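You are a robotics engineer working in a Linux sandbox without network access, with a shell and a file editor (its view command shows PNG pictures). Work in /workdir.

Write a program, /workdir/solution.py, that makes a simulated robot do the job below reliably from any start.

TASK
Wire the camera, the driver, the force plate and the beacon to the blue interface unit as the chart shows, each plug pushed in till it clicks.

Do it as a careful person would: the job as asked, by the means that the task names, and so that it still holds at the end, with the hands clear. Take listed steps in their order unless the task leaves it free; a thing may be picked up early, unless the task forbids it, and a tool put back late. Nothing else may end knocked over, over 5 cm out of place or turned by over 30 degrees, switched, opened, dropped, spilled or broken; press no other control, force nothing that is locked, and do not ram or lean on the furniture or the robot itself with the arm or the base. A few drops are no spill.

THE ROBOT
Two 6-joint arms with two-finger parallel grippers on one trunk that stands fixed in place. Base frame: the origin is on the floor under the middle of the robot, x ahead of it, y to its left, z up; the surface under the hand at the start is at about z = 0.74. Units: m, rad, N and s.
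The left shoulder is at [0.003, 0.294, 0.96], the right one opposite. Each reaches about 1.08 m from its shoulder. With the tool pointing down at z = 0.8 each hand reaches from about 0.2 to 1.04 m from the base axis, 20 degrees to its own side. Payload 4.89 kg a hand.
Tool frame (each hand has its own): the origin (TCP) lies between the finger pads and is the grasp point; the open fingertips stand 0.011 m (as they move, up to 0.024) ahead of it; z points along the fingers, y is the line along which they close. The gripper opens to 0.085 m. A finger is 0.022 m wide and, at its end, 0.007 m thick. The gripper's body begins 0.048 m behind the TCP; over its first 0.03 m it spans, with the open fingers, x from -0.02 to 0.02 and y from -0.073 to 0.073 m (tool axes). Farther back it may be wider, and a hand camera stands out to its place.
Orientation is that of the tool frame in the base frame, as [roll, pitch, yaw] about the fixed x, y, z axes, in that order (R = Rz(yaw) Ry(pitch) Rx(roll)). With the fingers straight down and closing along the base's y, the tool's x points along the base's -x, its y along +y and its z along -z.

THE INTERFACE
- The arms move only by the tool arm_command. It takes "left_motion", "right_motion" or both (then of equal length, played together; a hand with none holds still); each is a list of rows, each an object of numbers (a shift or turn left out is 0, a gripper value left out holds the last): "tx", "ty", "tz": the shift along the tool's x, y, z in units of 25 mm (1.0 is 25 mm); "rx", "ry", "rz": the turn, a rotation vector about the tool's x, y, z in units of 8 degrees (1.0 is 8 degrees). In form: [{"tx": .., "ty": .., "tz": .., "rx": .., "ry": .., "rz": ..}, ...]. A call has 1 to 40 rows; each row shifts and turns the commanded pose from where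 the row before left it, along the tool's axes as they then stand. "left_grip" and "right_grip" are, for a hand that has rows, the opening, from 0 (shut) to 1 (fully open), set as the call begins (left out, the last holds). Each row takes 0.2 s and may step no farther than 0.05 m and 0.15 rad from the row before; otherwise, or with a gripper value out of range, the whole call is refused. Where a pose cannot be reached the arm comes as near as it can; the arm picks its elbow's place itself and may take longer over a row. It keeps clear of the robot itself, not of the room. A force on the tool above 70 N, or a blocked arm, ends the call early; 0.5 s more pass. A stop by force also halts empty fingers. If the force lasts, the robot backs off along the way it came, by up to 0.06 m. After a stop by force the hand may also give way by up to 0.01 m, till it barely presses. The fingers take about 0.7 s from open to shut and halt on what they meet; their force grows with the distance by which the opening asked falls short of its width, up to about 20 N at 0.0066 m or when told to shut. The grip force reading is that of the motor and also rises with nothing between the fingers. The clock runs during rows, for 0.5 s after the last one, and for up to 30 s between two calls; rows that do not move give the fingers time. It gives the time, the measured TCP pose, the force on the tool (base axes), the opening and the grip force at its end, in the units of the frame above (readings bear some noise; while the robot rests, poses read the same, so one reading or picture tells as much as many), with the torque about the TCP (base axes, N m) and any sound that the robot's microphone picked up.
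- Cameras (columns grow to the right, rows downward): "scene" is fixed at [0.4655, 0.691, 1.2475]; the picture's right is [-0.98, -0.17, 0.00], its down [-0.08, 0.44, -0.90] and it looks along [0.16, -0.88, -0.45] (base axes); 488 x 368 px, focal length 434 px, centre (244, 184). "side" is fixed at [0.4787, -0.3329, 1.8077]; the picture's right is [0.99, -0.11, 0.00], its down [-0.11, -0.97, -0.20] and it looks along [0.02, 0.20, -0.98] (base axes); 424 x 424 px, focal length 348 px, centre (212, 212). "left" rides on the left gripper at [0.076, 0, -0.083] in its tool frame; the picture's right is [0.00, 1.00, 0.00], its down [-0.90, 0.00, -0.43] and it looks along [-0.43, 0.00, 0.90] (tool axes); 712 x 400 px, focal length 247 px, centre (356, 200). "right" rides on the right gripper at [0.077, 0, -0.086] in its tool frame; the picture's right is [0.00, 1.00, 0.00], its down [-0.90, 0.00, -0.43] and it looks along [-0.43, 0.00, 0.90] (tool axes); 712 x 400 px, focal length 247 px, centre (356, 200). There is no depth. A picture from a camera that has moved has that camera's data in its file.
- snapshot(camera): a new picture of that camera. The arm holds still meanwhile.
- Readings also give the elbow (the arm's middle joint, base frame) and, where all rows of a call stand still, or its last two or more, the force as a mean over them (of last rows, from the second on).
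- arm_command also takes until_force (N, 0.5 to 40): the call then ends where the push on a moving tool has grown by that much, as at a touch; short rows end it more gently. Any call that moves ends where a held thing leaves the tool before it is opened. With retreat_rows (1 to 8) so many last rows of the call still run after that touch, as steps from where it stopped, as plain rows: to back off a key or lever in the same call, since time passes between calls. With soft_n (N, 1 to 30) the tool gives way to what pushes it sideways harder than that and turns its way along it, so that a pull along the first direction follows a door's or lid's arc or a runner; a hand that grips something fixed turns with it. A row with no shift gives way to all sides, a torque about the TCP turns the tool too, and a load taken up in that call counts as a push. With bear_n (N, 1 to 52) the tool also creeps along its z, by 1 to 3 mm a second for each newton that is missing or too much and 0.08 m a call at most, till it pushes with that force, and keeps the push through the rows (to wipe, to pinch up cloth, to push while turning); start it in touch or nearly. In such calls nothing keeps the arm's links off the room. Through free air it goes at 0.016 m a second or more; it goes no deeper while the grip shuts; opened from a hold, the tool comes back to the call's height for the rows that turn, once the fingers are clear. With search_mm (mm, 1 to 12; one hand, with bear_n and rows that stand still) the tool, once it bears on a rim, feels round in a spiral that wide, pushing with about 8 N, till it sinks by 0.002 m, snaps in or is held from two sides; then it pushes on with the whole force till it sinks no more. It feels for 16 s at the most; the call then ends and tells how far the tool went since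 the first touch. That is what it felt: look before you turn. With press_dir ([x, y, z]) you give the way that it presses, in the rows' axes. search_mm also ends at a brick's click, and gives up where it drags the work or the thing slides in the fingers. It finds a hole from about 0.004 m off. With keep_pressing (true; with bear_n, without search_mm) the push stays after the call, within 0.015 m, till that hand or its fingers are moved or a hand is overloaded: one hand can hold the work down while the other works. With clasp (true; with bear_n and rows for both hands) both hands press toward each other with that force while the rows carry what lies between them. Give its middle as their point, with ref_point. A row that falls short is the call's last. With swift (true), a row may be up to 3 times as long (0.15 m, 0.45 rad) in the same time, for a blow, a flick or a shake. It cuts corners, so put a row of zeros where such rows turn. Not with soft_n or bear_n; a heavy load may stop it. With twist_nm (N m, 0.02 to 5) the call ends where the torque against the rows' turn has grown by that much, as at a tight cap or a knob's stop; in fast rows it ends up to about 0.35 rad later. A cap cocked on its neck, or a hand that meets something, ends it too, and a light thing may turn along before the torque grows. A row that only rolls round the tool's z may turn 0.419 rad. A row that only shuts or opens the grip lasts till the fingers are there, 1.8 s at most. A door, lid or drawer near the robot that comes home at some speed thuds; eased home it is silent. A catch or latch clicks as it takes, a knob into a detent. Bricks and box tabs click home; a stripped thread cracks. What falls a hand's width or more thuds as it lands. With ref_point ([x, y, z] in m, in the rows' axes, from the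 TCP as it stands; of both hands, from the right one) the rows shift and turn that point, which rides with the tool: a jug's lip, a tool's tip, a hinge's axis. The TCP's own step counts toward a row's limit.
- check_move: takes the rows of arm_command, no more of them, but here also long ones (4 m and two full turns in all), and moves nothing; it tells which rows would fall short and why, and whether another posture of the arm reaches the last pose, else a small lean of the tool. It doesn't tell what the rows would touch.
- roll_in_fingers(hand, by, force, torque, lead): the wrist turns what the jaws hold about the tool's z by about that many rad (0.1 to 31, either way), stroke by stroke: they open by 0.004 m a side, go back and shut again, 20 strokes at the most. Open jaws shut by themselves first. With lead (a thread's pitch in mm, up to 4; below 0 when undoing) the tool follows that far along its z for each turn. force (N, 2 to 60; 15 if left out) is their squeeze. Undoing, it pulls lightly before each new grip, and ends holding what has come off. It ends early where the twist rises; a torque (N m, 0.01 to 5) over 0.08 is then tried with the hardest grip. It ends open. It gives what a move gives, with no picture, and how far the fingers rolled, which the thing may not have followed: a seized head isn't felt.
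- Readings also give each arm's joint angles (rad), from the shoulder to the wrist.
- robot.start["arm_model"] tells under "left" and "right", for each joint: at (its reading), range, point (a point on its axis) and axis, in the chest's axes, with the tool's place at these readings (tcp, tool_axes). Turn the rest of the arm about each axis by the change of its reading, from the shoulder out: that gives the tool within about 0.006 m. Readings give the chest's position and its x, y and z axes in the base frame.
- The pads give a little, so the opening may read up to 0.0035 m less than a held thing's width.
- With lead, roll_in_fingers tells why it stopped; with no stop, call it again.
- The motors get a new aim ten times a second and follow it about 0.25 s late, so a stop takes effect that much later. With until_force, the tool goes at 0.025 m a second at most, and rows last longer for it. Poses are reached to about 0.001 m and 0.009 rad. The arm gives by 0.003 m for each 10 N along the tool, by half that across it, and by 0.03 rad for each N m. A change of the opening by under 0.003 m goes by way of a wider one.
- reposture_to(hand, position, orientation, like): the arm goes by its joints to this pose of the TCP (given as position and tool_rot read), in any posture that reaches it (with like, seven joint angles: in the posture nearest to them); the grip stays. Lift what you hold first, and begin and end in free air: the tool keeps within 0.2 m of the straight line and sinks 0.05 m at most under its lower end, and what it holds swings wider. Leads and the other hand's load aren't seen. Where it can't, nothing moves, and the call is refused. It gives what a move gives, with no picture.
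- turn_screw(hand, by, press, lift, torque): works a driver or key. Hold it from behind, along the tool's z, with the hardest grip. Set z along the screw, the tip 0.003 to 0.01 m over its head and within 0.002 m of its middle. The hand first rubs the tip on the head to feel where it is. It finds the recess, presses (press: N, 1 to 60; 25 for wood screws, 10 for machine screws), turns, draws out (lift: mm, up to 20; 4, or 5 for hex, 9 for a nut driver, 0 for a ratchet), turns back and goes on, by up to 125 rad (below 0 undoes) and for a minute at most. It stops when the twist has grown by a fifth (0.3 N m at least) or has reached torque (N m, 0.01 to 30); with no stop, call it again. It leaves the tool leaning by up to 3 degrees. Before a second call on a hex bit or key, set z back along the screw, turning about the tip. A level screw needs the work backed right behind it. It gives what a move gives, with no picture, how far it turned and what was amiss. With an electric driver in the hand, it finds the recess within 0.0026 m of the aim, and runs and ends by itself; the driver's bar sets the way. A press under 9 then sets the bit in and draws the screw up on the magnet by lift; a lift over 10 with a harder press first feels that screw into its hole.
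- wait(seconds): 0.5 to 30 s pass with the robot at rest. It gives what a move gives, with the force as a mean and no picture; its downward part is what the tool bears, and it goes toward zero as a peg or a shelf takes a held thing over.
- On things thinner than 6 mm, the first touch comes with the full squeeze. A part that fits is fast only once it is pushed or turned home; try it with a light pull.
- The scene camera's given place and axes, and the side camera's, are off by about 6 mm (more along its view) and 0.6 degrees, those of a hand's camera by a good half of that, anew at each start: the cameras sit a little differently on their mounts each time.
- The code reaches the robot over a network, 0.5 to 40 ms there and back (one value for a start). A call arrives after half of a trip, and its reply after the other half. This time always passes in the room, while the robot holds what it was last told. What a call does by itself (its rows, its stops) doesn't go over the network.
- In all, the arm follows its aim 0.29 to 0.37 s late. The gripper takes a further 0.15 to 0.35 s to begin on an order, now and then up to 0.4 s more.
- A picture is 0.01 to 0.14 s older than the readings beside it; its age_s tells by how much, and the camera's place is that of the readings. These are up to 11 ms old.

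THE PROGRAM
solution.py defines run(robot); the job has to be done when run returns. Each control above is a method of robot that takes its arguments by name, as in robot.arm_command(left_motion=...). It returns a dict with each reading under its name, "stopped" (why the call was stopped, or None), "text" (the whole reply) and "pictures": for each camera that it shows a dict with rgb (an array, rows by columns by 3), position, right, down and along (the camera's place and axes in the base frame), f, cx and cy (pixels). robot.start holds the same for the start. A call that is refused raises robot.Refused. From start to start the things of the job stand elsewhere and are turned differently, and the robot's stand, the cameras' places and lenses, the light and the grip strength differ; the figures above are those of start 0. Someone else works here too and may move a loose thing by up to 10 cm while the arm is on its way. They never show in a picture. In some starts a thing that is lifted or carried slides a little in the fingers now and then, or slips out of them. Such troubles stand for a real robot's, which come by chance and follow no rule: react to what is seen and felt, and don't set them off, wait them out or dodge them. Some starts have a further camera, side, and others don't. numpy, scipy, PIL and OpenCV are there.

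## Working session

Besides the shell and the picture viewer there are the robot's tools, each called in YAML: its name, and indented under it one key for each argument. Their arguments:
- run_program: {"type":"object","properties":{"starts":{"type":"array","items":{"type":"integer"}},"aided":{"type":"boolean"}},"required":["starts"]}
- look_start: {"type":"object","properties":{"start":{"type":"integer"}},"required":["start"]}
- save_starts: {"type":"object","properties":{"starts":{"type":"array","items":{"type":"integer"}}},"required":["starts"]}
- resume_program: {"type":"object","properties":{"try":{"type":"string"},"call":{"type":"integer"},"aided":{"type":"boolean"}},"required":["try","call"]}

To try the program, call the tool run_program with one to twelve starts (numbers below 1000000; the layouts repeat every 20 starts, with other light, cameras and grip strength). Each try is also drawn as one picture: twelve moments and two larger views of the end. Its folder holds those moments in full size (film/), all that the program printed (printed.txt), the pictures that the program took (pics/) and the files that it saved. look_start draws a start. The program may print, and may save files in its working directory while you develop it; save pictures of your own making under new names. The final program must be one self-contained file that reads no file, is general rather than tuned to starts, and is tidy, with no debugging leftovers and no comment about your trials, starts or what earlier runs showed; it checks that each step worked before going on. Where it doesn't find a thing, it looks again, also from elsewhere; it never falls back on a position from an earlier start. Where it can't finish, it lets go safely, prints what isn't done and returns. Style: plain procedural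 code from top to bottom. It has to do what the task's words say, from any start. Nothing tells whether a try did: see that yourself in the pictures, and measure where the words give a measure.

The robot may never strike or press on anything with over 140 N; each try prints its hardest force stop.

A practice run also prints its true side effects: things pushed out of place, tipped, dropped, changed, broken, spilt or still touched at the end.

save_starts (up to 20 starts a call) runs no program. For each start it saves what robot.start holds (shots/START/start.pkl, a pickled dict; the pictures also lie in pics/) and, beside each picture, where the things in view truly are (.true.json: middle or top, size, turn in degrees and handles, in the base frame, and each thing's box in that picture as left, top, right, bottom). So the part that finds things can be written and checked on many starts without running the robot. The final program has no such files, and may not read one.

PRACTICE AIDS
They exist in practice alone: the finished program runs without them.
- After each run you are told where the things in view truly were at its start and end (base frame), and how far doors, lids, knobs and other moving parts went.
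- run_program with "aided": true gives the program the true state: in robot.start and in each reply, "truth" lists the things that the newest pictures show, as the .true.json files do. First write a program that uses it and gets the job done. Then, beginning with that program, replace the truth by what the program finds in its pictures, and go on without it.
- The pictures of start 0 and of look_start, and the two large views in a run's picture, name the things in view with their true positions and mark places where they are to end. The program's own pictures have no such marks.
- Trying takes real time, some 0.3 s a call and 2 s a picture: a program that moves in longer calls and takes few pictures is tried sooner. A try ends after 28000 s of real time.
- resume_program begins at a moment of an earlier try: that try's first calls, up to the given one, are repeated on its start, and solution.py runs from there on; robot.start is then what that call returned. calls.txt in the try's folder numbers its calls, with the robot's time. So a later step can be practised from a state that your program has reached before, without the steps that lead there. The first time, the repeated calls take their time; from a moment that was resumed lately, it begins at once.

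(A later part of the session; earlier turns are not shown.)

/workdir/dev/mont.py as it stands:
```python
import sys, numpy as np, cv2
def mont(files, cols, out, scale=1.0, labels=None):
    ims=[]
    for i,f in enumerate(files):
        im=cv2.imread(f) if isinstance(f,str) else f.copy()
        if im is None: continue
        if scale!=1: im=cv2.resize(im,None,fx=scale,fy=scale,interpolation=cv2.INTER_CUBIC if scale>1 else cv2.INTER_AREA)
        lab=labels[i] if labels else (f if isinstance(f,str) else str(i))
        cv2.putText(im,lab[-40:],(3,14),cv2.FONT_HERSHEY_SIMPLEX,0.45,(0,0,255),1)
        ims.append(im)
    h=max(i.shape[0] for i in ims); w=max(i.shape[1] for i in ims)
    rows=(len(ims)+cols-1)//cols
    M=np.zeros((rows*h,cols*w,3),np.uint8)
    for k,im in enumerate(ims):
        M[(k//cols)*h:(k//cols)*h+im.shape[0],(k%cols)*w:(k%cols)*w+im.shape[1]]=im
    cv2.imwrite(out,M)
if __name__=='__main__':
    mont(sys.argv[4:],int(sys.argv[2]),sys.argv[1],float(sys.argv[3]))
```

```bash
cd /workdir && cat src/p4_plugs.py; cat dev/hooks.py dev/run1.py dev/build.sh
```

```text
# ---------------------------------------------------------------- seeing the plugs
# A plug's pose is the middle of its body and its axes: x toward the tip, z up.

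def in_rig(job, points):
    return (np.asarray(points) - job["origin"]) @ turned(job["yaw"])


def rig_boxes(job):
    """The lowest and highest corners, in the rig's axes, of the unit, the devices and the seated plugs."""
    boxes = [((0, -UNIT_WIDTH / 2, 0), (0.09, UNIT_WIDTH / 2, 0.072))]
    for lead in LEADS.values():
        along = job["sockets"][lead["device"]][1]
        boxes.append(((0, along - 0.04, 0), (0.08, along + 0.04, 0.068)))
        boxes.append(((0.005, along - 0.034, 0), (0.07, along + 0.034, lead["top"])))
    for socket in job["clicked"]:
        boxes.append(job["sockets"][socket] + np.array([(-BODY_LENGTH - 0.004, -0.01, -0.008), (0, 0.01, 0.008)]))
    return np.array(boxes)


def add_tints(job, view):
    """Add how much each pixel looks like each lead (0 to 1), and where neither rig nor fingers hide the table."""
    at, axes = view["tool"]
    view["open"] = np.ones(view["rgb"].shape[:2], np.float32)
    view["open"][int(project(view, at + axes @ [FINGER_WIDTH / 2, 0, FINGER_REACH])[1]) - 2:] = 0
    for low, high in rig_boxes(job):
        corners = [rig_point(job, *corner) for corner in itertools.product(*zip(low - 0.002, high + 0.002))]
        pixels = np.clip(project(view, corners), -30000, 30000).round().astype(np.int32)
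        cv2.fillConvexPoly(view["open"], cv2.convexHull(pixels), 0)
    logs = np.log(cv2.GaussianBlur(view["rgb"], (0, 0), 0.7) + 6)
    pixels = np.stack(np.meshgrid(np.arange(0, logs.shape[1], 6), np.arange(0, logs.shape[0], 6)), axis=-1)
    local = in_rig(job, on_level(view, pixels, job["origin"][2]))
    on_table = (abs(local[..., 0] + 0.15) < 0.14) & (abs(local[..., 1]) < 0.4) & in_the_open(view, pixels)
    if on_table.sum() < 100:
        on_table[:] = True
    red, light, blue = cv2.split(logs - np.median(sample(logs, pixels)[on_table], axis=0))
    warm, cool = red - light, blue - light
    tints = {"black": (1.5 * cool - light - 0.55) / 0.6,
             "green": (-warm - 0.14) / 0.4,
             "white": np.minimum(cool / 0.17, (light + 0.5) / 0.45),
             "orange": (warm - 0.04) / 0.34}
    view["tints"] = {colour: np.clip(tint, 0, 1) for colour, tint in tints.items()}
    return view


def in_the_open(view, pixels):
    return in_picture(view, pixels, 1) & (sample(view["open"], pixels) > 0.9)


def look_at_leads(job, hand):
    return add_tints(job, look(job, hand))


def look_down_on(job, hand, place):
    """Look at the leads with the camera nearly straight above a place."""
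    ahead, along, _ = in_rig(job, place)
    travel(job, hand, rig_point(job, ahead + 0.04, along, 0.19), tool_axes(job["yaw"], 0), FULL_OPENING)
    return look_at_leads(job, hand)


def plug_parts(colour):
    """Points whose hulls are a plug's body, its cable sleeve and its metal tip."""
    lead = LEADS[colour]
    angles = np.radians(np.arange(5, 360, 10))
    circle = np.stack([np.cos(angles), np.sin(angles)], axis=1)

    def section(x, width, height, is_round):
        radius = width / 2 if is_round else 0.002
        rim = np.sign(circle) * [width / 2 - radius, height / 2 - radius] + radius * circle
        return np.c_[np.full(len(rim), x), rim]

    (width, height), end = lead["body"], BODY_LENGTH / 2
    bevel = 0.0007 if lead["round"] else 0.0013
    body = [section(side * (end - bevel + cut), width - 2 * cut, height - 2 * cut, lead["round"])
            for side in (-1, 1) for cut in (0, bevel)]
    sleeve = [section(-end - back, size, size, True) for back, size in ((0, 0.0084), (SLEEVE_LENGTH, 0.0059))]
    tip = [section(end + out, *lead["tip"][:2], lead["round"]) for out in (0, lead["tip"][2])]
    return [np.concatenate(part) for part in (body, sleeve, tip)]


def outline(view, colour, pose):
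    """Points of the plug (in its own axes) on the outline of body and sleeve, and the outward normals there."""
    hulls = []
    for part in plug_parts(colour):
        pixels = project(view, pose[0] + part @ pose[1].T)
        order = cv2.convexHull(pixels.astype(np.float32), returnPoints=False).ravel()
        order = np.r_[order, order[0]]
        sides = np.diff(pixels[order], axis=0)
        lengths = np.linalg.norm(sides, axis=1) + 1e-9
        hulls.append((part[order], pixels[order], sides[:, ::-1] * [1, -1] / lengths[:, None], np.r_[0, np.cumsum(lengths)]))
    all_points, all_normals = [], []
    for index, others in ((0, (1, 2) if colour == "white" else (1,)), (1, (0,))):
        corners, _, normals, run = hulls[index]
        stops = np.linspace(0, run[-1], 40 if index else 90, endpoint=False)
        points = np.stack([np.interp(stops, run, column) for column in corners.T], axis=1)
        pixels = project(view, pose[0] + points @ pose[1].T)
        keep = points[:, 0] > -BODY_LENGTH / 2 - SLEEVE_LENGTH + 0.001
        for other in others:
            keep &= ((pixels[:, None] - hulls[other][1][:-1]) * hulls[other][2]).sum(axis=2).max(axis=1) > 1.0
        all_points.append(points[keep])
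        all_normals.append(normals[np.searchsorted(run, stops, side="right") - 1][keep])
    return np.concatenate(all_points), np.concatenate(all_normals)


def find_edges(view, colour, pixels, normals, reach):
    """How far along each normal the lead's colour ends, and how clearly (0 to 1)."""
    offsets = np.arange(-reach - 2, reach + 2.01, 0.25)
    lines = pixels[:, None] + offsets[None, :, None] * normals[:, None]
    tint = sample(view["tints"][colour], lines)
    shade = np.dstack([sample(view["rgb"], lines), 60 * tint])
    drop = np.clip(tint[:, :-16] - tint[:, 16:], 0, 1)
    strength = np.linalg.norm(shade[:, 5:-11] - shade[:, 11:-5], axis=2) * np.minimum(drop, 0.5)
    offsets = offsets[8:-8]
    best = np.argmax(strength * np.exp(-0.5 * (offsets / reach) ** 2), axis=1)
    weights = strength ** 3 * (abs(offsets - offsets[best, None]) <= 1.5) + 1e-12
    return (weights * offsets).sum(axis=1) / weights.sum(axis=1), drop[np.arange(len(best)), best]


def shifted(pose, change):
    """A pose after a shift and a turn, both in its own axes."""
    return pose[0] + pose[1] @ change[:3], pose[1] @ Rotation.from_rotvec(change[3:]).as_matrix()


def fit_plug(view, colour, guess, spread, usable, glare=0.0):
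    """Fit a plug's outline to the picture, where blur may swell or shrink it a little.

    spread tells how far off the guess may be in its own six ways; usable picks the outline
    points that can be seen. Gives the pose and the share of those points that lie on an edge.
    """
    change, spread = np.zeros(6), np.r_[spread, 0.2] + 1e-7
    agreement = 0.0
    for reach in (6, 4, 2, 2):
        points, normals = outline(view, colour, shifted(guess, change))
        poses = [shifted(guess, change + nudge) for nudge in np.r_[np.zeros((1, 6)), 1e-4 * np.eye(6)]]
        pixels, *nudged = [project(view, centre + points @ axes.T) for centre, axes in poses]
        seen = usable(points, pixels)
        if seen.sum() < 6 or not in_picture(view, pixels, 3).all():
            return guess, 0.0
        slopes = [((other - pixels) * normals).sum(axis=1) / 1e-4 for other in nudged]
        slopes = np.stack(slopes + [np.full(len(pixels), reach == 2)], axis=1)[seen]
        offsets, clarity = find_edges(view, colour, (pixels + glare * normals)[seen], normals[seen], reach)
        step = np.zeros(7)
        for softness in (reach, reach / 2, reach / 4):
            weights = np.minimum(2 * clarity, 1) / (1 + ((offsets - slopes @ step) / softness) ** 2) ** 2
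            step = np.linalg.solve(slopes.T * weights @ slopes + np.diag(spread ** -2),
                                   slopes.T * weights @ offsets - np.r_[change, 0] / spread ** 2)
        change = change + step[:6]
        agreement = np.mean((abs(offsets - slopes @ step) < 1.2) & (clarity > 0.25))
    return shifted(guess, change), agreement


def cable_arc(job, view, colour, start, yaw):
    """The arc from a point along a heading that best follows a cable, and how well it does (0 to 1)."""
    run = np.arange(0, 0.06, CABLE_STEP)
    yaws = yaw + np.array([kink + bend * run for kink in np.arange(-0.3, 0.31, 0.06) for bend in np.arange(-30, 31, 2)])
    steps = CABLE_STEP * np.stack([np.cos(yaws), np.sin(yaws), np.full_like(yaws, -0.15)], axis=-1)
    paths = start + np.cumsum(steps, axis=1)
    paths[..., 2] = np.maximum(paths[..., 2], job["origin"][2] + 0.003)
    seen = in_the_open(view, project(view, paths))
    aside = 3 * np.cross(steps, UP)
    middle, left, right = (sample(view["tints"][colour], project(view, paths + way * aside)) for way in (0, 1, -1))
    ridge = np.tanh(np.maximum(3 * middle - 1.5 * (left + right), 0))
    scores = (ridge * seen).sum(axis=1) / np.maximum(seen.sum(axis=1), 16)
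    return paths[scores.argmax()], scores.max()


def trace_cable(job, plug):
    """Points along a lying plug's cable, for as far as it is clearly seen."""
    path = plug["cable"][:18]
    for _ in range(5):
        way = path[-1] - path[-2]
        arc, score = cable_arc(job, plug["view"], plug["colour"], path[-1], np.arctan2(way[1], way[0]))
        if score < 0.35:
            break
        path = np.concatenate([path, arc[:18]])
    return path


def overlaid(view, colour, pixels):
    """Tells for each pixel whether it shows a lead of another colour."""
    tints = {name: sample(tint, pixels) for name, tint in view["tints"].items()}
    return np.max(list(tints.values()), axis=0) - tints[colour] > 0.6


def in_sight(view, colour, pixels):
    return in_the_open(view, pixels) & ~overlaid(view, colour, pixels)


def fit_lying(job, view, colour, guess):
    """Fit a level plug at a known height. Its likeness (0 to 1) rates the plug alone, its score also the cable."""
    pose, agreement = fit_plug(view, colour, guess, [0.01, 0.01, 0, 0, 0, 0.5],
                               lambda points, pixels: in_sight(view, colour, pixels[None])[0])
    sleeve_end = pose[0] - (BODY_LENGTH / 2 + SLEEVE_LENGTH) * pose[1][:, 0]
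    cable, followed = cable_arc(job, view, colour, sleeve_end, heading(pose) + np.pi)
    inner = project(view, pose[0] + plug_parts(colour)[0] * [[[0.75, 0.6, 0.6]], [[0.3, 0.6, 0.6]]] @ pose[1].T)
    seen = in_sight(view, colour, inner)
    filled = np.mean(sample(view["tints"][colour], inner) * seen) / max(seen.mean(), 0.7)
    return dict(colour=colour, pose=pose, view=view, cable=cable, likeness=agreement * filled,
                score=agreement * filled * (0.3 + 0.7 * followed))


def heading(pose):
    return np.arctan2(pose[1][1, 0], pose[1][0, 0])


def lying_plugs(job, view, colour):
    """The plugs of one colour that the picture shows on the table, the surest first."""
    step, height = 0.001, LEADS[colour]["body"][1] / 2
    ahead, along = np.meshgrid(np.arange(-0.42, 0.06, step), np.arange(-0.66, 0.66, step))
    grid = job["origin"] + np.stack([ahead, along, np.full_like(ahead, height)], axis=-1) @ turned(job["yaw"]).T
    pixels = project(view, grid)
    steep = np.linalg.norm(grid - view["place"], axis=2) < 1.9 * (view["place"][2] - job["origin"][2])
    seen = in_the_open(view, pixels) & steep
    masks = {name: ((sample(tint, pixels) > 0.5) & seen).astype(np.uint8) for name, tint in view["tints"].items()}
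    covered = cv2.dilate(sum(mask for name, mask in masks.items() if name != colour), disc(3)) > 0
    mask = masks[colour] | (cv2.dilate(masks[colour], disc(9)) & covered)
    depth = cv2.distanceTransform(cv2.copyMakeBorder(mask, 1, 1, 1, 1, cv2.BORDER_CONSTANT), cv2.DIST_L2, 5)[1:-1, 1:-1]
    count, labels, stats, _ = cv2.connectedComponentsWithStats((depth > 5.9).astype(np.uint8))
    plugs = []
    for label in range(1, count):
        if not 25 < stats[label, cv2.CC_STAT_AREA] < 2000:
            continue
        core = grid[labels == label]
        spread, ways = np.linalg.eigh(np.cov(core.T))
        offsets = (-1, 0, 1) if spread[-1] > 0.009 ** 2 else (0,)
        fits = [fit_lying(job, view, colour, (core.mean(axis=0) + offset * np.sqrt(spread[-1]) * ways[:, -1], turned(yaw)))
                for offset in offsets for yaw in np.arctan2(ways[1, -1], ways[0, -1]) + np.radians(np.arange(0, 360, 45))]
        plugs += [fit for fit in fits if fit["score"] > 0.3]
    return distinct(plugs)


def distinct(plugs):
    kept = []
    for plug in sorted(plugs, key=lambda plug: -plug["score"]):
        if all(np.linalg.norm(plug["pose"][0] - other["pose"][0]) > 0.02 for other in kept):
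            kept.append(plug)
    return kept


def disc(size):
    return cv2.getStructuringElement(cv2.MORPH_ELLIPSE, (size, size))




# ======== development hooks
import pickle, time, inspect
np.set_printoptions(suppress=True,linewidth=200)
LOG=[]; JOB=[]
def P(*a):
    print(*a,file=open('out.txt','a'))
def Q(*a):
    P('#',*a)
def callers(n):
    import sys
    f=sys._getframe(2); out=[]
    while f and len(out)<n:
        if f.f_code.co_name!='wrapped': out.append(f.f_code.co_name)
        f=f.f_back
    return out
def look(job,hand):
    r=job['robot'].snapshot(camera=hand); picture=r['pictures'][hand]
    v=corrected(dict(picture, hand=hand, tool=tool_pose(job,hand), rgb=np.asarray(picture["rgb"], np.float32)), job["mount"][hand])
    tag='<'.join(callers(3))
    LOG.append(dict(v,rgb=cv2.imencode('.png',np.asarray(picture['rgb'],np.uint8))[1],truth=r.get('truth'),tag=tag,note=job.get('note'),tool=tool_pose(job,hand),width=job['reading'][hand+'_gripper_width'],clock=job['reading']['clock'],origin=job['origin'].copy(),clicked=set(job['clicked']),yaw=job['yaw']))
    P('  look',len(LOG)-1,hand[0],tag)
    return v
_move=move
def move(job,hand,position,axes,*a,**k):
    ok=_move(job,hand,position,axes,*a,**k); r=job['reading']; p1,R1=tool_pose(job,hand); p=np.array(position,float)
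    ex={k:v for k,v in r.items() if k not in job['robot'].start and 'allow' not in k and 'mean' not in k and 'so far' not in k}
    P('   ','<'.join(callers(2)),hand[0],(p*1000).round(1),'e',((p1-p)*1000).round(1),np.degrees(Rotation.from_matrix(R1@axes.T).as_rotvec()).round(1),'' if ok else 'NOT_ARRIVED',r['stopped'] or '','F',tool_force(job,hand).round(1),'w',r[hand+'_gripper_width'],r[hand+'_gripper_force'],'t',r['clock'],ex or '')
    return ok
def dump(job):
    pickle.dump(dict(log=LOG,job={k:v for k,v in job.items() if k not in('robot','reading','sightings')}),open('log.pkl','wb'))
OFF={'black':0.0005,'green':-0.0015,'white':-0.010,'orange':0}
def true_plugs(T):
    out=[]
    for t in T or []:
        if 'plug' in t['name']:
            c=t['name'].split()[0]; y=np.radians(t['yaw']+90); p=-np.radians(90-t.get('tilt',0))
            out.append((c,(np.array(t['centre'])+OFF[c]*turned(y,p)[:,0],turned(y,p))))
    return out
def fmt_held(h):
    return '%s p%.1f y%.1f'%((h[0]*1000).round(1),np.degrees(np.arctan2(h[1][2,0],-h[1][0,0])),np.degrees(np.arcsin(h[1][1,0])))
def true_held(job,hand,colour):
    tool=tool_pose(job,hand)
    T=[compose(inverse(tool),p) for c,p in true_plugs(LOG[-1]['truth']) if c==colour]
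    return fmt_held(min(T,key=lambda p:np.linalg.norm(p[0]))) if T else ''
def after(name,f):
    g=globals()[name]
    def wrapped(*a,**k):
        r=g(*a,**k); f(r,*a,**k); return r
    globals()[name]=wrapped
def fp(job,p): return ((in_rig(job,p["pose"][0])[:2]*1000).round().tolist(),round(np.degrees(heading(p["pose"]))),round(float(p["score"]),2))
def _held(r,job,hand,colour,held,may):
    LOG[-1].update(held=held,colour=colour,what='staged')
    Q('   ',colour,'staged',len(LOG)-1,'held',fmt_held(held),'seen',fmt_held(r) if r else '[99 0 0] p0 NONE','true',true_held(job,hand,colour),'w',job['reading'][hand+'_gripper_width'])
after('see_held',_held)
after('new_job',lambda r,robot:JOB.append(r))
after('measure_rig',lambda r,job:Q(r,(job['origin']*1000).round(2)))
after('charted_ports',lambda r,*a:(r and list(r.values()))==[2,3,4,6] or Q('CHART',r,len(LOG)-1))
after('survey',lambda r,job,colour,count,al:Q(colour,'survey' if len(r)==count else 'FEW',len(LOG)-1,[fp(job,p) for p in r]))
after('plan_landing',lambda r,plug:r[0] and Q('   crossed',plug['colour'],r[1],'view',len(LOG)-1))
after('cable_caught',lambda r,*a:r and Q('   CAUGHT',len(LOG)-1))
after('pick_up',lambda r,job,hand,plug,insist:isinstance(r,str) and Q(plug['colour'],'PICK',r,len(LOG)-1,fp(job,plug),'insist' if insist else ''))
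after('plan_pull',lambda r,job,plug,w:Q('   pull',len(LOG)-1,r and [(in_rig(job,e[0])[:2]*1000).round().tolist() for e in r]))
after('grasp_axes',lambda r,*a:r is not None and abs(r[2,1])>0.1 and Q('   lean'))
after('close_on',lambda r,*a:r or Q('   CLOSE FAILED'))
after('bring_before',lambda r,job,hand,colour,*a:r or Q('   LOST',colour,grip_width(job,hand),len(LOG)-1))
after('push_in',lambda r,job,hand,colour,held,socket,offset:Q(colour,socket,'push',offset,r))
after('lay_down',lambda r,*a:Q('   LAID DOWN'))
after('draw_out',lambda r,*a:Q('   DRAWN OUT',bool(r)))
after('see_in_socket',lambda r,job,hand,colour,socket:Q('seat' if r[0] and abs(r[1])<0.0015 and r[0]['score']>0.5 else 'SEAT',colour,socket,len(LOG)-1,r[0] and (round(float(r[1])*1000,1),round(float(r[0]['score']),2))))
_run=run
def run(robot):
    try: _run(robot)
    finally: dump(JOB[0])
#!/bin/sh
cd /workdir && cat src/p*.py dev/hooks.py dev/${1:-run1}.py > solution.py && python3 -c "import ast;ast.parse(open('solution.py').read())" && (python3 -m pyflakes solution.py 2>/dev/null | grep -v redefinition; true)
```

```bash
cd /workdir && cat dev/show.py dev/ld.py; grep -n "white" runs/015_start65/out.txt | head -40; python3 dev/show.py a 3 1 '015*65:39,40,41,42,43,49,57,59,61'
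```

```text
# show.py out cols scale dir:idx,idx ...   (idx may be 's' for all surveys, 'h' hovers)
import sys; sys.path.insert(0,'/workdir/dev')
from ld import *
ims=[];labs=[]
for a in sys.argv[4:]:
    d,ix=a.split(':'); d=glob.glob('/workdir/runs/'+d)[0]; ix=ix.split(',')
    job,vs=ld(d,lambda v:str(v['i']) in ix or ('s' in ix and 'survey' in v['tag']) or ('h' in ix and 'hover' in v['tag']))
    for v in vs:
        im=bgr(v)[::-1,::-1]
        ims.append(im[90:,106:606].copy()); labs.append(d[-11:]+' %d '%v['i']+v['tag'].split('<')[1])
mont(ims,int(sys.argv[2]),'/workdir/v/'+sys.argv[1]+'.png',float(sys.argv[3]),labs)
import pickle,cv2,numpy as np,glob,sys,types
sys.path.insert(0,'/workdir/dev')
from mont import mont
np.set_printoptions(suppress=True,linewidth=200)
def ld(d,f=lambda v:True):
    D=pickle.load(open(d+'/log.pkl','rb')); out=[]
    for i,v in enumerate(D['log']):
        v['i']=i
        if f(v):
            v['rgb']=cv2.imdecode(v['rgb'],1).astype(np.float32); out.append(v)
    return D['job'],out
def lib():
    S=types.ModuleType('S')
    for f in sorted(glob.glob('/workdir/src/p*.py')): exec(compile(open(f).read(),f,'exec'),S.__dict__)
    return S
def bgr(v): return np.clip(v['rgb'] if isinstance(v,dict) else v,0,255).astype(np.uint8)[...,::-1].copy()
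OFF={'black':0.0005,'green':-0.0015,'white':-0.010,'orange':0}
def truth(v):
    out=[]
    for t in v['truth'] or []:
        if 'plug' in t['name']:
            c=t['name'].split()[0]; y=np.radians(t['yaw']+90); p=np.radians(90-t['tilt'])
            out.append((c,np.array(t['centre'])+OFF[c]*np.array([np.cos(y)*np.cos(p),np.sin(y)*np.cos(p),np.sin(p)]),y,p,t))
    return out
def draw(S,v,c,pose,half=45,k=4,extra=None,usable=None,centre=None):
    c0=S.project(v,pose[0] if centre is None else centre).round()
    M=np.array([[k,0,(half-c0[0])*k],[0,k,(half-c0[1])*k]],float)
    im=cv2.warpAffine(bgr(v),M,(2*half*k,2*half*k),flags=cv2.INTER_CUBIC)
    pts,n=S.outline(v,c,pose); px=S.project(v,pose[0]+pts@pose[1].T)
    if usable: m=usable(pts,px); px=px[m]; n=n[m]
    o,cl=S.find_edges(v,c,px,n,2)
    f=lambda q:tuple(int(round(x)) for x in (q+half-c0)*k)
    for q,nn,oo,cc in zip(px,n,o,cl):
        cv2.circle(im,f(q),1,(255,255,0),-1); cv2.circle(im,f(q+nn*oo),1,(0,0,255) if cc>0.25 else (255,0,255),-1)
    if extra is not None:
        for q in S.project(v,extra): cv2.circle(im,f(q),1,(255,0,0),-1)
    return im
215:# white survey 40 [([-132.0, -145.0], -41, 1.0), ([-60.0, -60.0], -70, 0.99)]
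232:#     white staged 43 held [-2.6  0.  18.3] p7.8 y0.0 seen [-1.7 -0.  18.2] p8.0 y-0.0 true [ 0.2 -0.1 16.7] p12.9 y-0.8 w 0.0154
248:# white 4 push (0, 0) False
251:#     white staged 44 held [-2.6  0.  18.3] p7.8 y0.0 seen [-1.4 -0.  18.1] p7.8 y-0.0 true [ 0.5 -0.3 17.1] p10.8 y-0.2 w 0.0154
268:# white 4 push (0, 0.0015) False
271:#     white staged 45 held [-2.6  0.  18.3] p7.8 y0.0 seen [-1.2 -0.  18.1] p7.7 y-0.0 true [ 0.4 -0.2 16.5] p10.8 y0.0 w 0.0154
289:# white 4 push (0, 0.003) False
292:#     white staged 46 held [-2.6  0.  18.3] p7.8 y0.0 seen [-1.2 -0.  18.1] p7.8 y-0.0 true [ 1.3 -0.4 16.8] p10.8 y-0.1 w 0.0154
303:# white 4 push (0, -0.0015) False
306:#     white staged 47 held [-2.6  0.  18.3] p7.8 y0.0 seen [-1.4 -0.  18.1] p7.7 y-0.0 true [ 0.2 -0.  17. ] p10.8 y-0.0 w 0.0154
322:# white 4 push (0, -0.003) False
325:#     white staged 48 held [-2.6  0.  18.3] p7.8 y0.0 seen [-1.6 -0.  18.1] p7.7 y-0.0 true [ 0.3 -0.5 16.5] p9.8 y-0.0 w 0.0154
344:# white 4 push (0.0015, 0) False
347:#     white staged 49 held [-2.6  0.  18.3] p7.8 y0.0 seen [-0.9 -0.  18. ] p7.7 y-0.0 true [ 0.8 -0.4 17.1] p9.8 y-0.0 w 0.0154
365:# white 4 push (-0.0015, 0) False
380:# SEAT white 4 52 None
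383:# white survey 53 [([-135.0, -134.0], -54, 1.0), ([-89.0, -38.0], -28, 0.99)]
399:#     white staged 56 held [-0.9 -0.  17.8] p8.0 y0.0 seen [ 0.  -0.  16.9] p8.1 y-0.0 true [ 0.5  0.1 17.4] p8.0 y0.1 w 0.0157
418:# white force plate push (0, 0) True
424:# white survey 57 [([-36.0, 9.0], -30, 0.94)]
425:# white PICK hindered 57 ([-36.0, 9.0], -30, 0.94) 
443:# white survey 59 [([-33.0, 19.0], -43, 0.7)]
444:# white PICK hindered 59 ([-33.0, 19.0], -43, 0.7) 
449:# white survey 61 [([-33.0, 19.0], -42, 0.73)]
450:# white PICK hindered 61 ([-33.0, 19.0], -42, 0.73) 
455:# white survey 63 [([-33.0, 19.0], -43, 0.7)]
456:# white PICK hindered 63 ([-33.0, 19.0], -43, 0.7) insist
461:# white survey 65 [([-32.0, 19.0], -42, 0.7)]
462:# white PICK hindered 65 ([-32.0, 19.0], -42, 0.7) insist
467:# white survey 67 [([-33.0, 19.0], -42, 0.71)]
468:# white PICK hindered 67 ([-33.0, 19.0], -42, 0.71) insist
473:# white survey 69 [([-32.0, 19.0], -42, 0.7)]
474:# white PICK hindered 69 ([-32.0, 19.0], -42, 0.7) insist
479:# white survey 71 [([-32.0, 19.0], -41, 0.71)]
480:# white PICK hindered 71 ([-32.0, 19.0], -41, 0.71) insist
485:# white survey 73 [([-32.0, 19.0], -42, 0.7)]
486:# white PICK hindered 73 ([-32.0, 19.0], -42, 0.7) insist
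491:# white survey 75 [([-33.0, 19.0], -41, 0.7)]
492:# white PICK hindered 75 ([-33.0, 19.0], -41, 0.7) insist
590:# seat white force plate 89 (0.2, 0.99)
```

View /workdir/v/a.png

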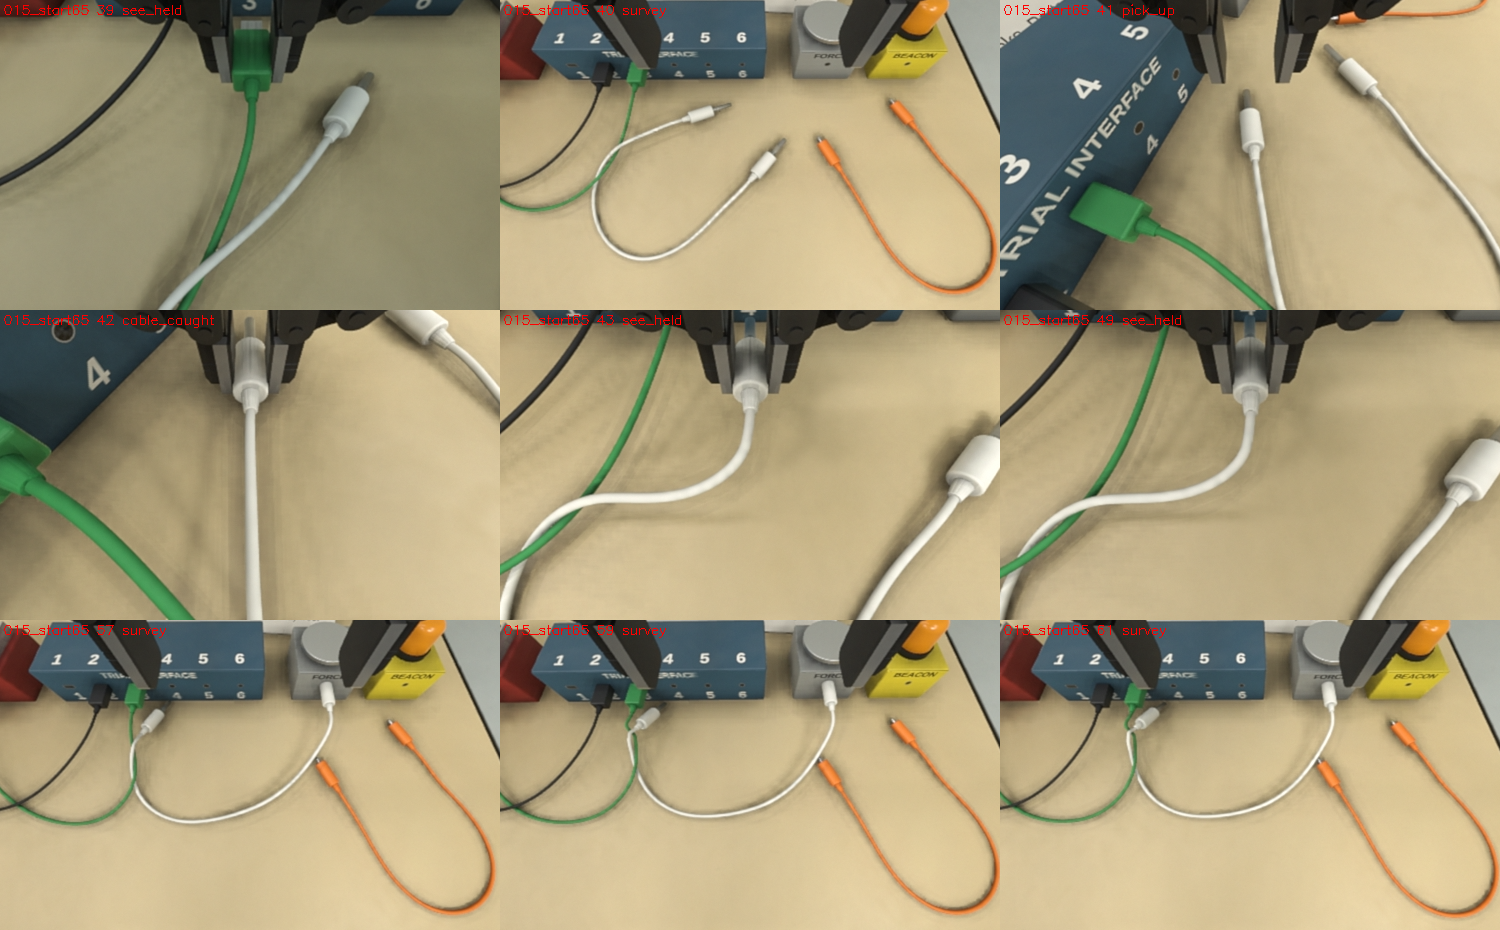

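```bash
cd /workdir && sed -n 215,330p runs/015_start65/out.txt | cut -c1-190
```

```text
# white survey 40 [([-132.0, -145.0], -41, 1.0), ([-60.0, -60.0], -70, 0.99)]
    travel<pick_up r [ 720.5 -177.2  909.9] e [-2.1  1.1 -0.1] [0.2 0.1 0.3]   F [ 0.5  0.  -0.7] w 0.0247 0.2 t 351.5 
    travel<pick_up r [ 720.5 -177.2  843.5] e [-1.1  1.5  0.3] [0.2 0.1 0.3]   F [-0.4 -0.5  0.3] w 0.0247 0.0 t 353.3 
  look 41 r look_at_leads<pick_up<wire_lead
    pick_up<wire_lead r [ 719.8 -178.   791.5] e [-1.5  1.5  0.4] [ 0.4 -0.2  0.2]   F [0.2 0.6 0.3] w 0.0247 0.0 t 355.1 
    touch_down<close_on r [ 719.8 -178.   768. ] e [ 0.2  1.2 -0.8] [ 0.4 -0.2  0.2]   F [ 0.5  1.  -0.5] w 0.0247 0.0 t 356.7 
    settle<touch_down r [ 719.8 -178.   768. ] e [ 0.1  1.2 -0.8] [ 0.4 -0.2  0.2]   F [ 0.2  0.3 -0.2] w 0.0247 0.0 t 357.5 
    settle<touch_down r [ 719.8 -178.   768. ] e [-0.5 -0.3  0.1] [ 0.4 -0.2  0.2]   F [ 0.9 -0.5  0.5] w 0.0247 0.1 t 358.6 
    set_grip<close_on r [ 719.8 -178.   768. ] e [-0.4 -0.3  0.1] [ 0.4 -0.2  0.2]   F [-0.2 -0.1  0. ] w 0.0154 2.4 t 360.8 
    close_on<pick_up r [ 719.8 -178.   762.5] e [-1.  -0.   3.2] [ 0.4 -0.2  0.2] NOT_ARRIVED stopped in row 4 (right hand): the force on the tool changed by as much as was asked; the comman
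    set_grip<close_on r [ 718.8 -178.   765.7] e [ 0.1 -0.1  0. ] [0. 0. 0.]   F [ 0.  -0.   0.1] w 0.0154 37.1 t 364.4 
    pick_up<wire_lead r [ 718.9 -178.1  768.7] e [ 0.1  0.  -0.1] [0. 0. 0.]   F [-0.1 -0.4 -0.2] w 0.0154 36.5 t 365.8 
  look 42 r look_at_leads<cable_caught<pick_up
    move_plug<<genexpr> r [ 718.9 -178.1  822.7] e [ 0.6 -0.4  0.5] [ 0. -0.  0.]   F [ 0.5 -0.5  0.5] w 0.0154 37.3 t 367.8 
    move_plug<<genexpr> r [ 685.9 -144.2  822.7] e [ 0.4  0.3 -0.4] [-0.1 -0.1 -0.3]   F [ 0.9  0.8 -0.4] w 0.0154 36.7 t 374.9 
    move_plug<<genexpr> r [ 685.9 -144.2  797.7] e [-1.   0.5  0.7] [-0.1 -0.1 -0.3]   F [-0.4 -0.2 -0.4] w 0.0154 37.1 t 376.3 
  look 43 r look_at_leads<see_held<plug_in
#     white staged 43 held [-2.6  0.  18.3] p7.8 y0.0 seen [-1.7 -0.  18.2] p8.0 y-0.0 true [ 0.2 -0.1 16.7] p12.9 y-0.8 w 0.0154
    settle<push_in r [ 728.8 -144.2  797.7] e [ 0.3 -0.2 -0.8] [ 0.1 -0.2  0.2]   F [-0.4 -0.3  0.6] w 0.0154 36.3 t 378.4 
    settle<push_in r [ 728.8 -144.2  797.7] e [0.6 0.1 0.3] [ 0.1 -0.2  0.2]   F [-0.5 -0.1  0. ] w 0.0154 37.0 t 379.4 
    move_plug<step_to r [ 728.8 -144.2  797.7] e [0.5 0.1 0.3] [ 0.1 -0.2  0.2]   F [-0.   0.2 -0.1] w 0.0154 37.3 t 380.8 
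    move_plug<step_to r [ 730.8 -144.2  797.7] e [0.5 0.2 0.2] [ 0.1 -0.2  0.2]   F [ 0.2 -0.1 -0.1] w 0.0154 36.6 t 382.5 
    move_plug<step_to r [ 732.8 -144.2  797.7] e [-0.8  0.4  0.1] [ 0.1 -0.2  0.2]   F [-0.2 -0.   0. ] w 0.0154 37.3 t 384.1 
    move_plug<step_to r [ 734.8 -144.2  797.7] e [0.3 1.9 1.1] [ 0.1 -0.2  0.2]   F [-0.2 -0.1 -0.3] w 0.0154 36.5 t 385.7 
    move_plug<step_to r [ 736.8 -144.2  797.7] e [-0.7  1.   0.5] [ 0.  -0.3  0.1]   F [-1.8 -0.6  1.5] w 0.0154 36.9 t 387.3 
    move_plug<step_to r [ 738.8 -144.2  797.7] e [0.2 0.5 1.3] [ 0.1 -0.5  0.1]   F [-1.4 -0.3  2.6] w 0.0154 36.6 t 389.0 
    move_plug<step_to r [ 742.8 -144.2  798. ] e [0.2 0.7 1. ] [-0.  -0.3  0.1]   F [-0.5 -0.3  0.8] w 0.0154 36.7 t 390.6 
    move_plug<step_to r [ 746.8 -144.2  798. ] e [-2.6  0.8  1.3] [-0.  -0.3  0.1]   F [-7.2 -2.   3.8] w 0.0154 37.0 t 392.2 
    move_plug<step_to r [ 750.8 -144.1  798.4] e [-4.6  0.6  1.2] [-0.2  0.2 -0. ]   F [-13.3  -2.2   3.1] w 0.0154 37.2 t 393.8 
    move_plug<step_to r [ 754.8 -144.1  798.7] e [-5.   0.6  0.4] [-0.2  0.2 -0. ]   F [-15.5  -2.4   4.2] w 0.0154 36.7 t 395.4 
    move_plug<step_to r [ 756.8 -144.4  799.1] e [-5.6  1.   0.4] [-0.2  0.2 -0. ]   F [-18.4  -1.7   4.6] w 0.0154 36.2 t 397.1 
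    move_plug<step_to r [ 758.8 -144.4  799.6] e [-7.   1.  -0.9] [-0.2  0.5 -0. ]   F [-22.6  -2.7   3.4] w 0.0154 36.6 t 398.7 
    move_plug<step_to r [ 725.8 -144.4  799.6] e [-0.8  0.  -1.1] [-0.1 -0.1  0.1]   F [ 0.1  0.2 -0. ] w 0.0154 36.7 t 400.7 
# white 4 push (0, 0) False
    move_plug<plug_in r [ 685.9 -144.2  797.7] e [ 0.3  0.6 -0.2] [-0.2 -0.   0.1]   F [0.8 0.5 0.6] w 0.0154 36.9 t 402.6 
  look 44 r look_at_leads<see_held<plug_in
#     white staged 44 held [-2.6  0.  18.3] p7.8 y0.0 seen [-1.4 -0.  18.1] p7.8 y-0.0 true [ 0.5 -0.3 17.1] p10.8 y-0.2 w 0.0154
    settle<push_in r [ 729.2 -144.2  799.2] e [-0.9 -0.1  0.9] [ 0.  -0.3  0. ]   F [-0.1  0.3  0.4] w 0.0154 36.5 t 404.7 
    settle<push_in r [ 729.2 -144.2  799.2] e [0.1 0.7 0.8] [ 0.  -0.3  0.1]   F [-0.4  0.5 -0.1] w 0.0154 36.8 t 405.7 
    settle<push_in r [ 729.2 -144.2  799.2] e [ 0.   0.4 -0.1] [ 0.  -0.3  0. ]   F [ 0.3 -0.7  0.1] w 0.0154 36.7 t 406.7 
    move_plug<step_to r [ 729.2 -144.2  799.2] e [ 0.1  0.4 -0.1] [ 0.  -0.3  0. ]   F [-0.1 -0.3 -0.3] w 0.0154 37.2 t 408.1 
    move_plug<step_to r [ 731.2 -144.2  799.2] e [ 0.2  0.6 -0.2] [ 0.  -0.3  0.1]   F [ 0.   0.3 -0.1] w 0.0154 36.8 t 409.8 
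    move_plug<step_to r [ 733.2 -144.2  799.2] e [-0.9  1.  -0.4] [ 0.  -0.3  0. ]   F [-0.2  0.3  0. ] w 0.0154 36.5 t 411.4 
    move_plug<step_to r [ 735.2 -144.2  799.2] e [ 0.  -0.1 -0.3] [ 0.  -0.3  0. ]   F [-0.  -0.  -0.2] w 0.0154 36.4 t 413.0 
    move_plug<step_to r [ 737.2 -144.2  799.2] e [ 0.1  0.2 -0.4] [ 0.  -0.3  0.1]   F [-0.3  0.6 -0.4] w 0.0154 36.3 t 414.6 
    move_plug<step_to r [ 739.2 -144.2  799.2] e [ 0.1  0.1 -0.3] [-0.  -0.3  0.2]   F [-1.   2.  -1.5] w 0.0154 36.3 t 416.3 
    move_plug<step_to r [ 743.2 -144.2  799.2] e [ 0.1  0.3 -0.3] [-0.  -0.1  0.1]   F [-1.1  1.7 -2. ] w 0.0154 36.6 t 417.9 
    move_plug<step_to r [ 747.2 -144.2  799.2] e [-1.8  0.3 -0.4] [-0.  -0.1  0.2]   F [-7.3  1.5 -0.5] w 0.0154 36.9 t 419.5 
    move_plug<step_to r [ 751.2 -144.1  799.2] e [-1.8  0.4 -0.4] [-0.   0.   0.1]   F [-10.3   1.4  -2.3] w 0.0154 37.2 t 421.1 
    move_plug<step_to r [ 755.2 -144.1  799.2] e [-3.7  0.5 -0.6] [-0.   0.   0.1]   F [-15.6   0.8  -1.2] w 0.0154 36.3 t 422.8 
    move_plug<step_to r [ 757.2 -144.1  799.2] e [-5.5  0.6 -0.5] [-0.1  0.3  0.1]   F [-21.3  -0.5   0.2] w 0.0154 37.0 t 424.4 
    move_plug<step_to r [ 759.2 -144.1  799.2] e [-6.3  1.  -0.5] [-0.2  0.7 -0.1]   F [-27.4  -3.1   0.7] w 0.0154 36.8 t 426.0 
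    move_plug<step_to r [ 726.2 -144.2  799.2] e [1.3 0.4 0.6] [ 0. -0.  0.]   F [-0.   0.3  0.1] w 0.0154 36.3 t 428.0 
# white 4 push (0, 0.0015) False
    move_plug<plug_in r [ 685.9 -144.2  797.7] e [ 0.3  0.4 -0.8] [ 0.   0.  -0.1]   F [ 0.1  0.5 -1. ] w 0.0154 37.0 t 429.9 
  look 45 r look_at_leads<see_held<plug_in
#     white staged 45 held [-2.6  0.  18.3] p7.8 y0.0 seen [-1.2 -0.  18.1] p7.7 y-0.0 true [ 0.4 -0.2 16.5] p10.8 y0.0 w 0.0154
    settle<push_in r [ 729.3 -144.2  800.7] e [ 1.1 -0.9 -1.6] [ 0.  -0.1  0. ]   F [ 0.5  0.  -1.3] w 0.0154 36.4 t 432.0 
    settle<push_in r [ 729.3 -144.2  800.7] e [0.9 0.2 0.4] [ 0.  -0.1  0. ]   F [-0.3 -0.1 -0.9] w 0.0154 36.7 t 433.0 
    settle<push_in r [ 729.3 -144.2  800.7] e [-0.8  0.4  0.3] [ 0.  -0.1  0. ]   F [ 0.4  0.7 -0.6] w 0.0154 36.8 t 434.0 
    settle<push_in r [ 729.3 -144.2  800.7] e [-0.4 -0.3  0.2] [ 0.  -0.1 -0.1]   F [0.6 0.1 0.6] w 0.0154 36.3 t 435.0 
    move_plug<step_to r [ 729.3 -144.2  800.7] e [-0.4 -0.3  0.2] [ 0.  -0.1 -0.1]   F [-0.   0.1 -0.3] w 0.0154 36.8 t 436.4 
    move_plug<step_to r [ 731.3 -144.2  800.7] e [1.  0.4 0.6] [ 0.  -0.1  0. ]   F [0.1 0.2 0.1] w 0.0154 36.7 t 438.1 
    move_plug<step_to r [ 733.3 -144.2  800.7] e [-0.1  0.9  0.4] [ 0.  -0.1 -0.1]   F [ 0.   0.2 -0.3] w 0.0154 37.0 t 439.7 
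    move_plug<step_to r [ 735.3 -144.2  800.7] e [0.2 0.6 0.1] [ 0.   0.  -0.1]   F [-1.3  0.2 -0.8] w 0.0154 36.8 t 441.3 
    move_plug<step_to r [ 737.3 -144.2  800.7] e [-1.1  0.1 -0.5] [0.1 0.2 0.1]   F [-3.6  1.7 -1.6] w 0.0154 36.6 t 442.9 
    move_plug<step_to r [ 739.3 -144.2  800.7] e [-0.7  0.5 -1.5] [-0.   0.4  0. ]   F [-2.7  1.3 -4. ] w 0.0154 36.9 t 444.6 
    move_plug<step_to r [ 743.3 -144.2  800.3] e [-0.1  0.3 -1.4] [0.1 0.3 0.1]   F [-2.5  3.  -4. ] w 0.0154 36.7 t 446.2 
    move_plug<step_to r [ 747.3 -143.9  800. ] e [-2.1 -0.  -1. ] [0.1 0.5 0.3]   F [-8.1  3.5 -3. ] w 0.0154 36.1 t 447.8 
    move_plug<step_to r [ 751.3 -143.5  799.7] e [-2.4 -0.2 -1.1] [0.  0.3 0.1]   F [-9.1  1.5 -1.9] w 0.0154 36.7 t 449.4 
    move_plug<step_to r [ 755.3 -143.5  799.7] e [-3.5 -0.2 -0.8] [0.1 0.4 0.1]   F [-12.1   2.6  -2.7] w 0.0154 36.3 t 451.1 
    move_plug<step_to r [ 757.3 -143.5  799.7] e [-5.4  0.  -0.7] [-0.1  0.6 -0.1]   F [-16.7  -1.2  -3.4] w 0.0154 36.3 t 452.7 
    move_plug<step_to r [ 759.3 -143.5  799.4] e [-7.1  0.1 -0.3] [-0.2  0.7 -0.1]   F [-25.1  -2.3  -0.3] w 0.0154 36.6 t 454.3 
    move_plug<step_to r [ 726.3 -143.5  799.4] e [-0.1 -0.8 -0.1] [-0.  -0.1  0. ]   F [ 0.3 -0.1  0.1] w 0.0154 36.6 t 456.3 
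# white 4 push (0, 0.003) False
    move_plug<plug_in r [ 685.9 -144.2  797.7] e [ 1.1 -0.4  0.6] [-0. -0.  0.]   F [ 0.2  0.  -0.3] w 0.0154 36.6 t 458.2 
  look 46 r look_at_leads<see_held<plug_in
#     white staged 46 held [-2.6  0.  18.3] p7.8 y0.0 seen [-1.2 -0.  18.1] p7.8 y-0.0 true [ 1.3 -0.4 16.8] p10.8 y-0.1 w 0.0154
    settle<push_in r [ 729.4 -144.2  796.2] e [ 0.  -0.3  1.1] [-0.  -0.  -0.1]   F [ 0.1  0.3 -0.1] w 0.0154 36.2 t 460.3 
    settle<push_in r [ 729.4 -144.2  796.2] e [-0.2 -0.2  1. ] [-0. -0.  0.]   F [-0.1  0.3  0. ] w 0.0154 37.1 t 461.3 
    settle<push_in r [ 729.4 -144.2  796.2] e [ 0.6  0.2 -0.3] [-0. -0.  0.]   F [-0.4  0.6  0.8] w 0.0154 37.1 t 462.3 
    move_plug<step_to r [ 729.4 -144.2  796.2] e [ 0.6  0.2 -0.3] [-0. -0.  0.]   F [-0.2 -0.2 -0.2] w 0.0154 37.0 t 463.7 
    move_plug<step_to r [ 731.4 -144.2  796.2] e [ 0.1 -0.2 -1.2] [-0.  -0.  -0.1]   F [-0.   0.4 -0.3] w 0.0154 37.2 t 465.4 
    move_plug<step_to r [ 733.4 -144.2  796.2] e [ 0.2  0.6 -1.2] [-0.  -0.  -0.1]   F [ 0.2  0.  -0.3] w 0.0154 36.4 t 467.0 
    move_plug<step_to r [ 735.4 -144.2  796.2] e [-0.6  1.  -1.1] [-0.  0.  0.]   F [-3.2  0.4  0.8] w 0.0154 37.1 t 468.6 
    move_plug<step_to r [ 737.4 -144.2  796.2] e [-2.3  1.1 -0.8] [-0.1  0.5 -0. ]   F [-9.  -1.3  0.2] w 0.0154 36.9 t 470.2 
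    move_plug<step_to r [ 739.4 -144.2  796.2] e [-4.1  1.2 -0.6] [-0.2  0.7 -0.2]   F [-17.   -1.9   3.4] w 0.0154 36.9 t 471.9 
    move_plug<step_to r [ 726.4 -144.2  796.2] e [ 1.3  0.2 -1.1] [ 0. -0.  0.]   F [-0.1 -0.1 -0. ] w 0.0154 36.8 t 473.7 
# white 4 push (0, -0.0015) False
    move_plug<plug_in r [ 685.9 -144.2  797.7] e [-0.   0.2 -1.3] [ 0.  0. -0.]   F [ 0.  -0.4 -0.6] w 0.0154 36.6 t 475.5 
  look 47 r look_at_leads<see_held<plug_in
#     white staged 47 held [-2.6  0.  18.3] p7.8 y0.0 seen [-1.4 -0.  18.1] p7.7 y-0.0 true [ 0.2 -0.  17. ] p10.8 y-0.0 w 0.0154
    settle<push_in r [ 729.2 -144.2  794.7] e [-0.1  0.1 -0.8] [ 0.  -0.1  0. ]   F [-0.4  0.3 -0.4] w 0.0154 36.9 t 477.6 
    settle<push_in r [ 729.2 -144.2  794.7] e [ 0.   0.3 -0.1] [ 0.  -0.1  0. ]   F [ 0.8 -0.2  0.1] w 0.0154 37.0 t 478.6 
    move_plug<step_to r [ 729.2 -144.2  794.7] e [ 0.   0.3 -0.1] [ 0.  -0.1  0. ]   F [ 0.1 -0.  -0.1] w 0.0154 36.6 t 480.1 
    move_plug<step_to r [ 731.2 -144.2  794.7] e [ 0.8 -0.6  0.3] [ 0.  -0.1 -0. ]   F [-0.1  0.2 -0.2] w 0.0154 36.5 t 481.8 
    move_plug<step_to r [ 733.2 -144.2  794.7] e [1.2 0.2 0.1] [ 0.  -0.1 -0. ]   F [ 0.   0.3 -0.1] w 0.0154 36.7 t 483.4 
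    move_plug<step_to r [ 735.2 -144.2  794.7] e [-0.1  0.5  0.9] [-0.1  0.  -0.1]   F [-2.6 -0.6  0.6] w 0.0154 36.5 t 485.1 
    move_plug<step_to r [ 737.2 -144.2  794.7] e [-1.8  0.5  1. ] [ 0.   0.2 -0. ]   F [-6.4 -0.3  1.3] w 0.0154 36.8 t 486.7 
    move_plug<step_to r [ 739.2 -144.2  794.7] e [-3.6  0.6  1.2] [-0.1  0.3 -0.1]   F [-14.2  -1.    4.2] w 0.0154 36.0 t 488.3 
    move_plug<step_to r [ 743.2 -144.2  795.1] e [0.2 0.4 3. ] [ 0.1 -0.4  0. ]   F [-4.9  0.9  4.9] w 0.0154 36.8 t 489.9 
    move_plug<step_to r [ 747.2 -144.2  795.6] e [0.5 0.6 2.8] [-0.  -0.4  0. ]   F [-5.5  1.   5. ] w 0.0154 36.7 t 491.6 
    move_plug<step_to r [ 751.2 -144.1  796.1] e [-0.8  0.5  2.2] [-0.  -0.3  0. ]   F [-6.4  0.7  4.1] w 0.0154 37.0 t 493.2 
    move_plug<step_to r [ 755.2 -144.1  796.6] e [-3.6  0.6  1.8] [-0.1 -0.1 -0.1]   F [-14.5  -1.1   4.2] w 0.0154 37.1 t 494.8 
    move_plug<step_to r [ 757.2 -144.1  797. ] e [-5.1  0.6  1.6] [-0.1  0.3 -0.1]   F [-21.   -1.2   4. ] w 0.0154 36.4 t 496.4 
    move_plug<step_to r [ 759.2 -144.1  797.4] e [-5.9  0.6  1.1] [-0.2  0.4 -0.1]   F [-22.6  -2.2   3.6] w 0.0154 36.8 t 498.1 
    move_plug<step_to r [ 726.2 -144.2  797.4] e [-0.4  0.5  1. ] [ 0.  -0.1  0. ]   F [-0.1  0.2 -0.4] w 0.0154 36.8 t 500.1 
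# white 4 push (0, -0.003) False
    move_plug<plug_in r [ 685.9 -144.2  797.7] e [-0.8  0.7  1. ] [ 0.  0. -0.]   F [-0.4  0.4 -0.1] w 0.0154 36.2 t 501.9 
  look 48 r look_at_leads<see_held<plug_in
#     white staged 48 held [-2.6  0.  18.3] p7.8 y0.0 seen [-1.6 -0.  18.1] p7.7 y-0.0 true [ 0.3 -0.5 16.5] p9.8 y-0.0 w 0.0154
    settle<push_in r [ 729.  -142.7  797.7] e [1.5 0.5 0.1] [ 0.  -0.1  0. ]   F [ 0.6  0.4 -1.6] w 0.0154 36.5 t 504.0 
    settle<push_in r [ 729.  -142.7  797.7] e [-0.3 -0.2  0.8] [ 0.  -0.1 -0. ]   F [-0.1 -0.6 -0.1] w 0.0154 36.6 t 505.0 
    settle<push_in r [ 729.  -142.7  797.7] e [-0.6  0.8  0.8] [ 0.  -0.1  0. ]   F [-1.3  0.6 -0.4] w 0.0154 36.6 t 506.0 
    settle<push_in r [ 729.  -142.7  797.7] e [-0.2 -0.2 -0.3] [ 0.  -0.1 -0. ]   F [-0.2  0.5 -0.3] w 0.0154 37.0 t 507.1 
    move_plug<step_to r [ 729.  -142.7  797.7] e [-0.2 -0.2 -0.3] [ 0.  -0.1  0. ]   F [-0.  -0.1 -0.5] w 0.0154 36.3 t 508.5 
```

```bash
cd /workdir && cat > dev/prof.py <<'E'
import sys,glob,re,numpy as np
col=sys.argv[2]
for d in sorted(glob.glob(sys.argv[1])):
    rows=[];st=''
    for l in open(d+'/out.txt'):
        if 'staged' in l: rows=[]; st=l
        elif 'step_to' in l:
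            g=[np.array(x.split(),float) for x in re.findall(r'\[([-\d. ]+)\]',l)[:4]]
            w=re.search(r' w ([\d.]+) ([\d.]+)',l)
            rows.append((g[0][0]+g[1][0],-g[3][0],'snap' in l,float(w[2])))
        elif ' push (' in l and l.split()[1]==col:
            x0=rows[0][0]+3
            p=re.findall(r' p(-?[\d.]+)',st)
            print(d[-2:],l.split()[-1][0],'g%2.0f'%rows[0][3],'dp%+.0f'%(float(p[-1])-float(p[1])),' '.join('%.0f:%.0f%s'%(x-x0,f,'*' if s else '') for x,f,s,_ in rows[3:-1]))
E
python3 dev/prof.py 'runs/01[345]*' white
```

```text
Traceback (most recent call last):
  File "/workdir/dev/prof.py", line 12, in <module>
    x0=rows[0][0]+3
       ~~~~^^^
IndexError: list index out of range
```

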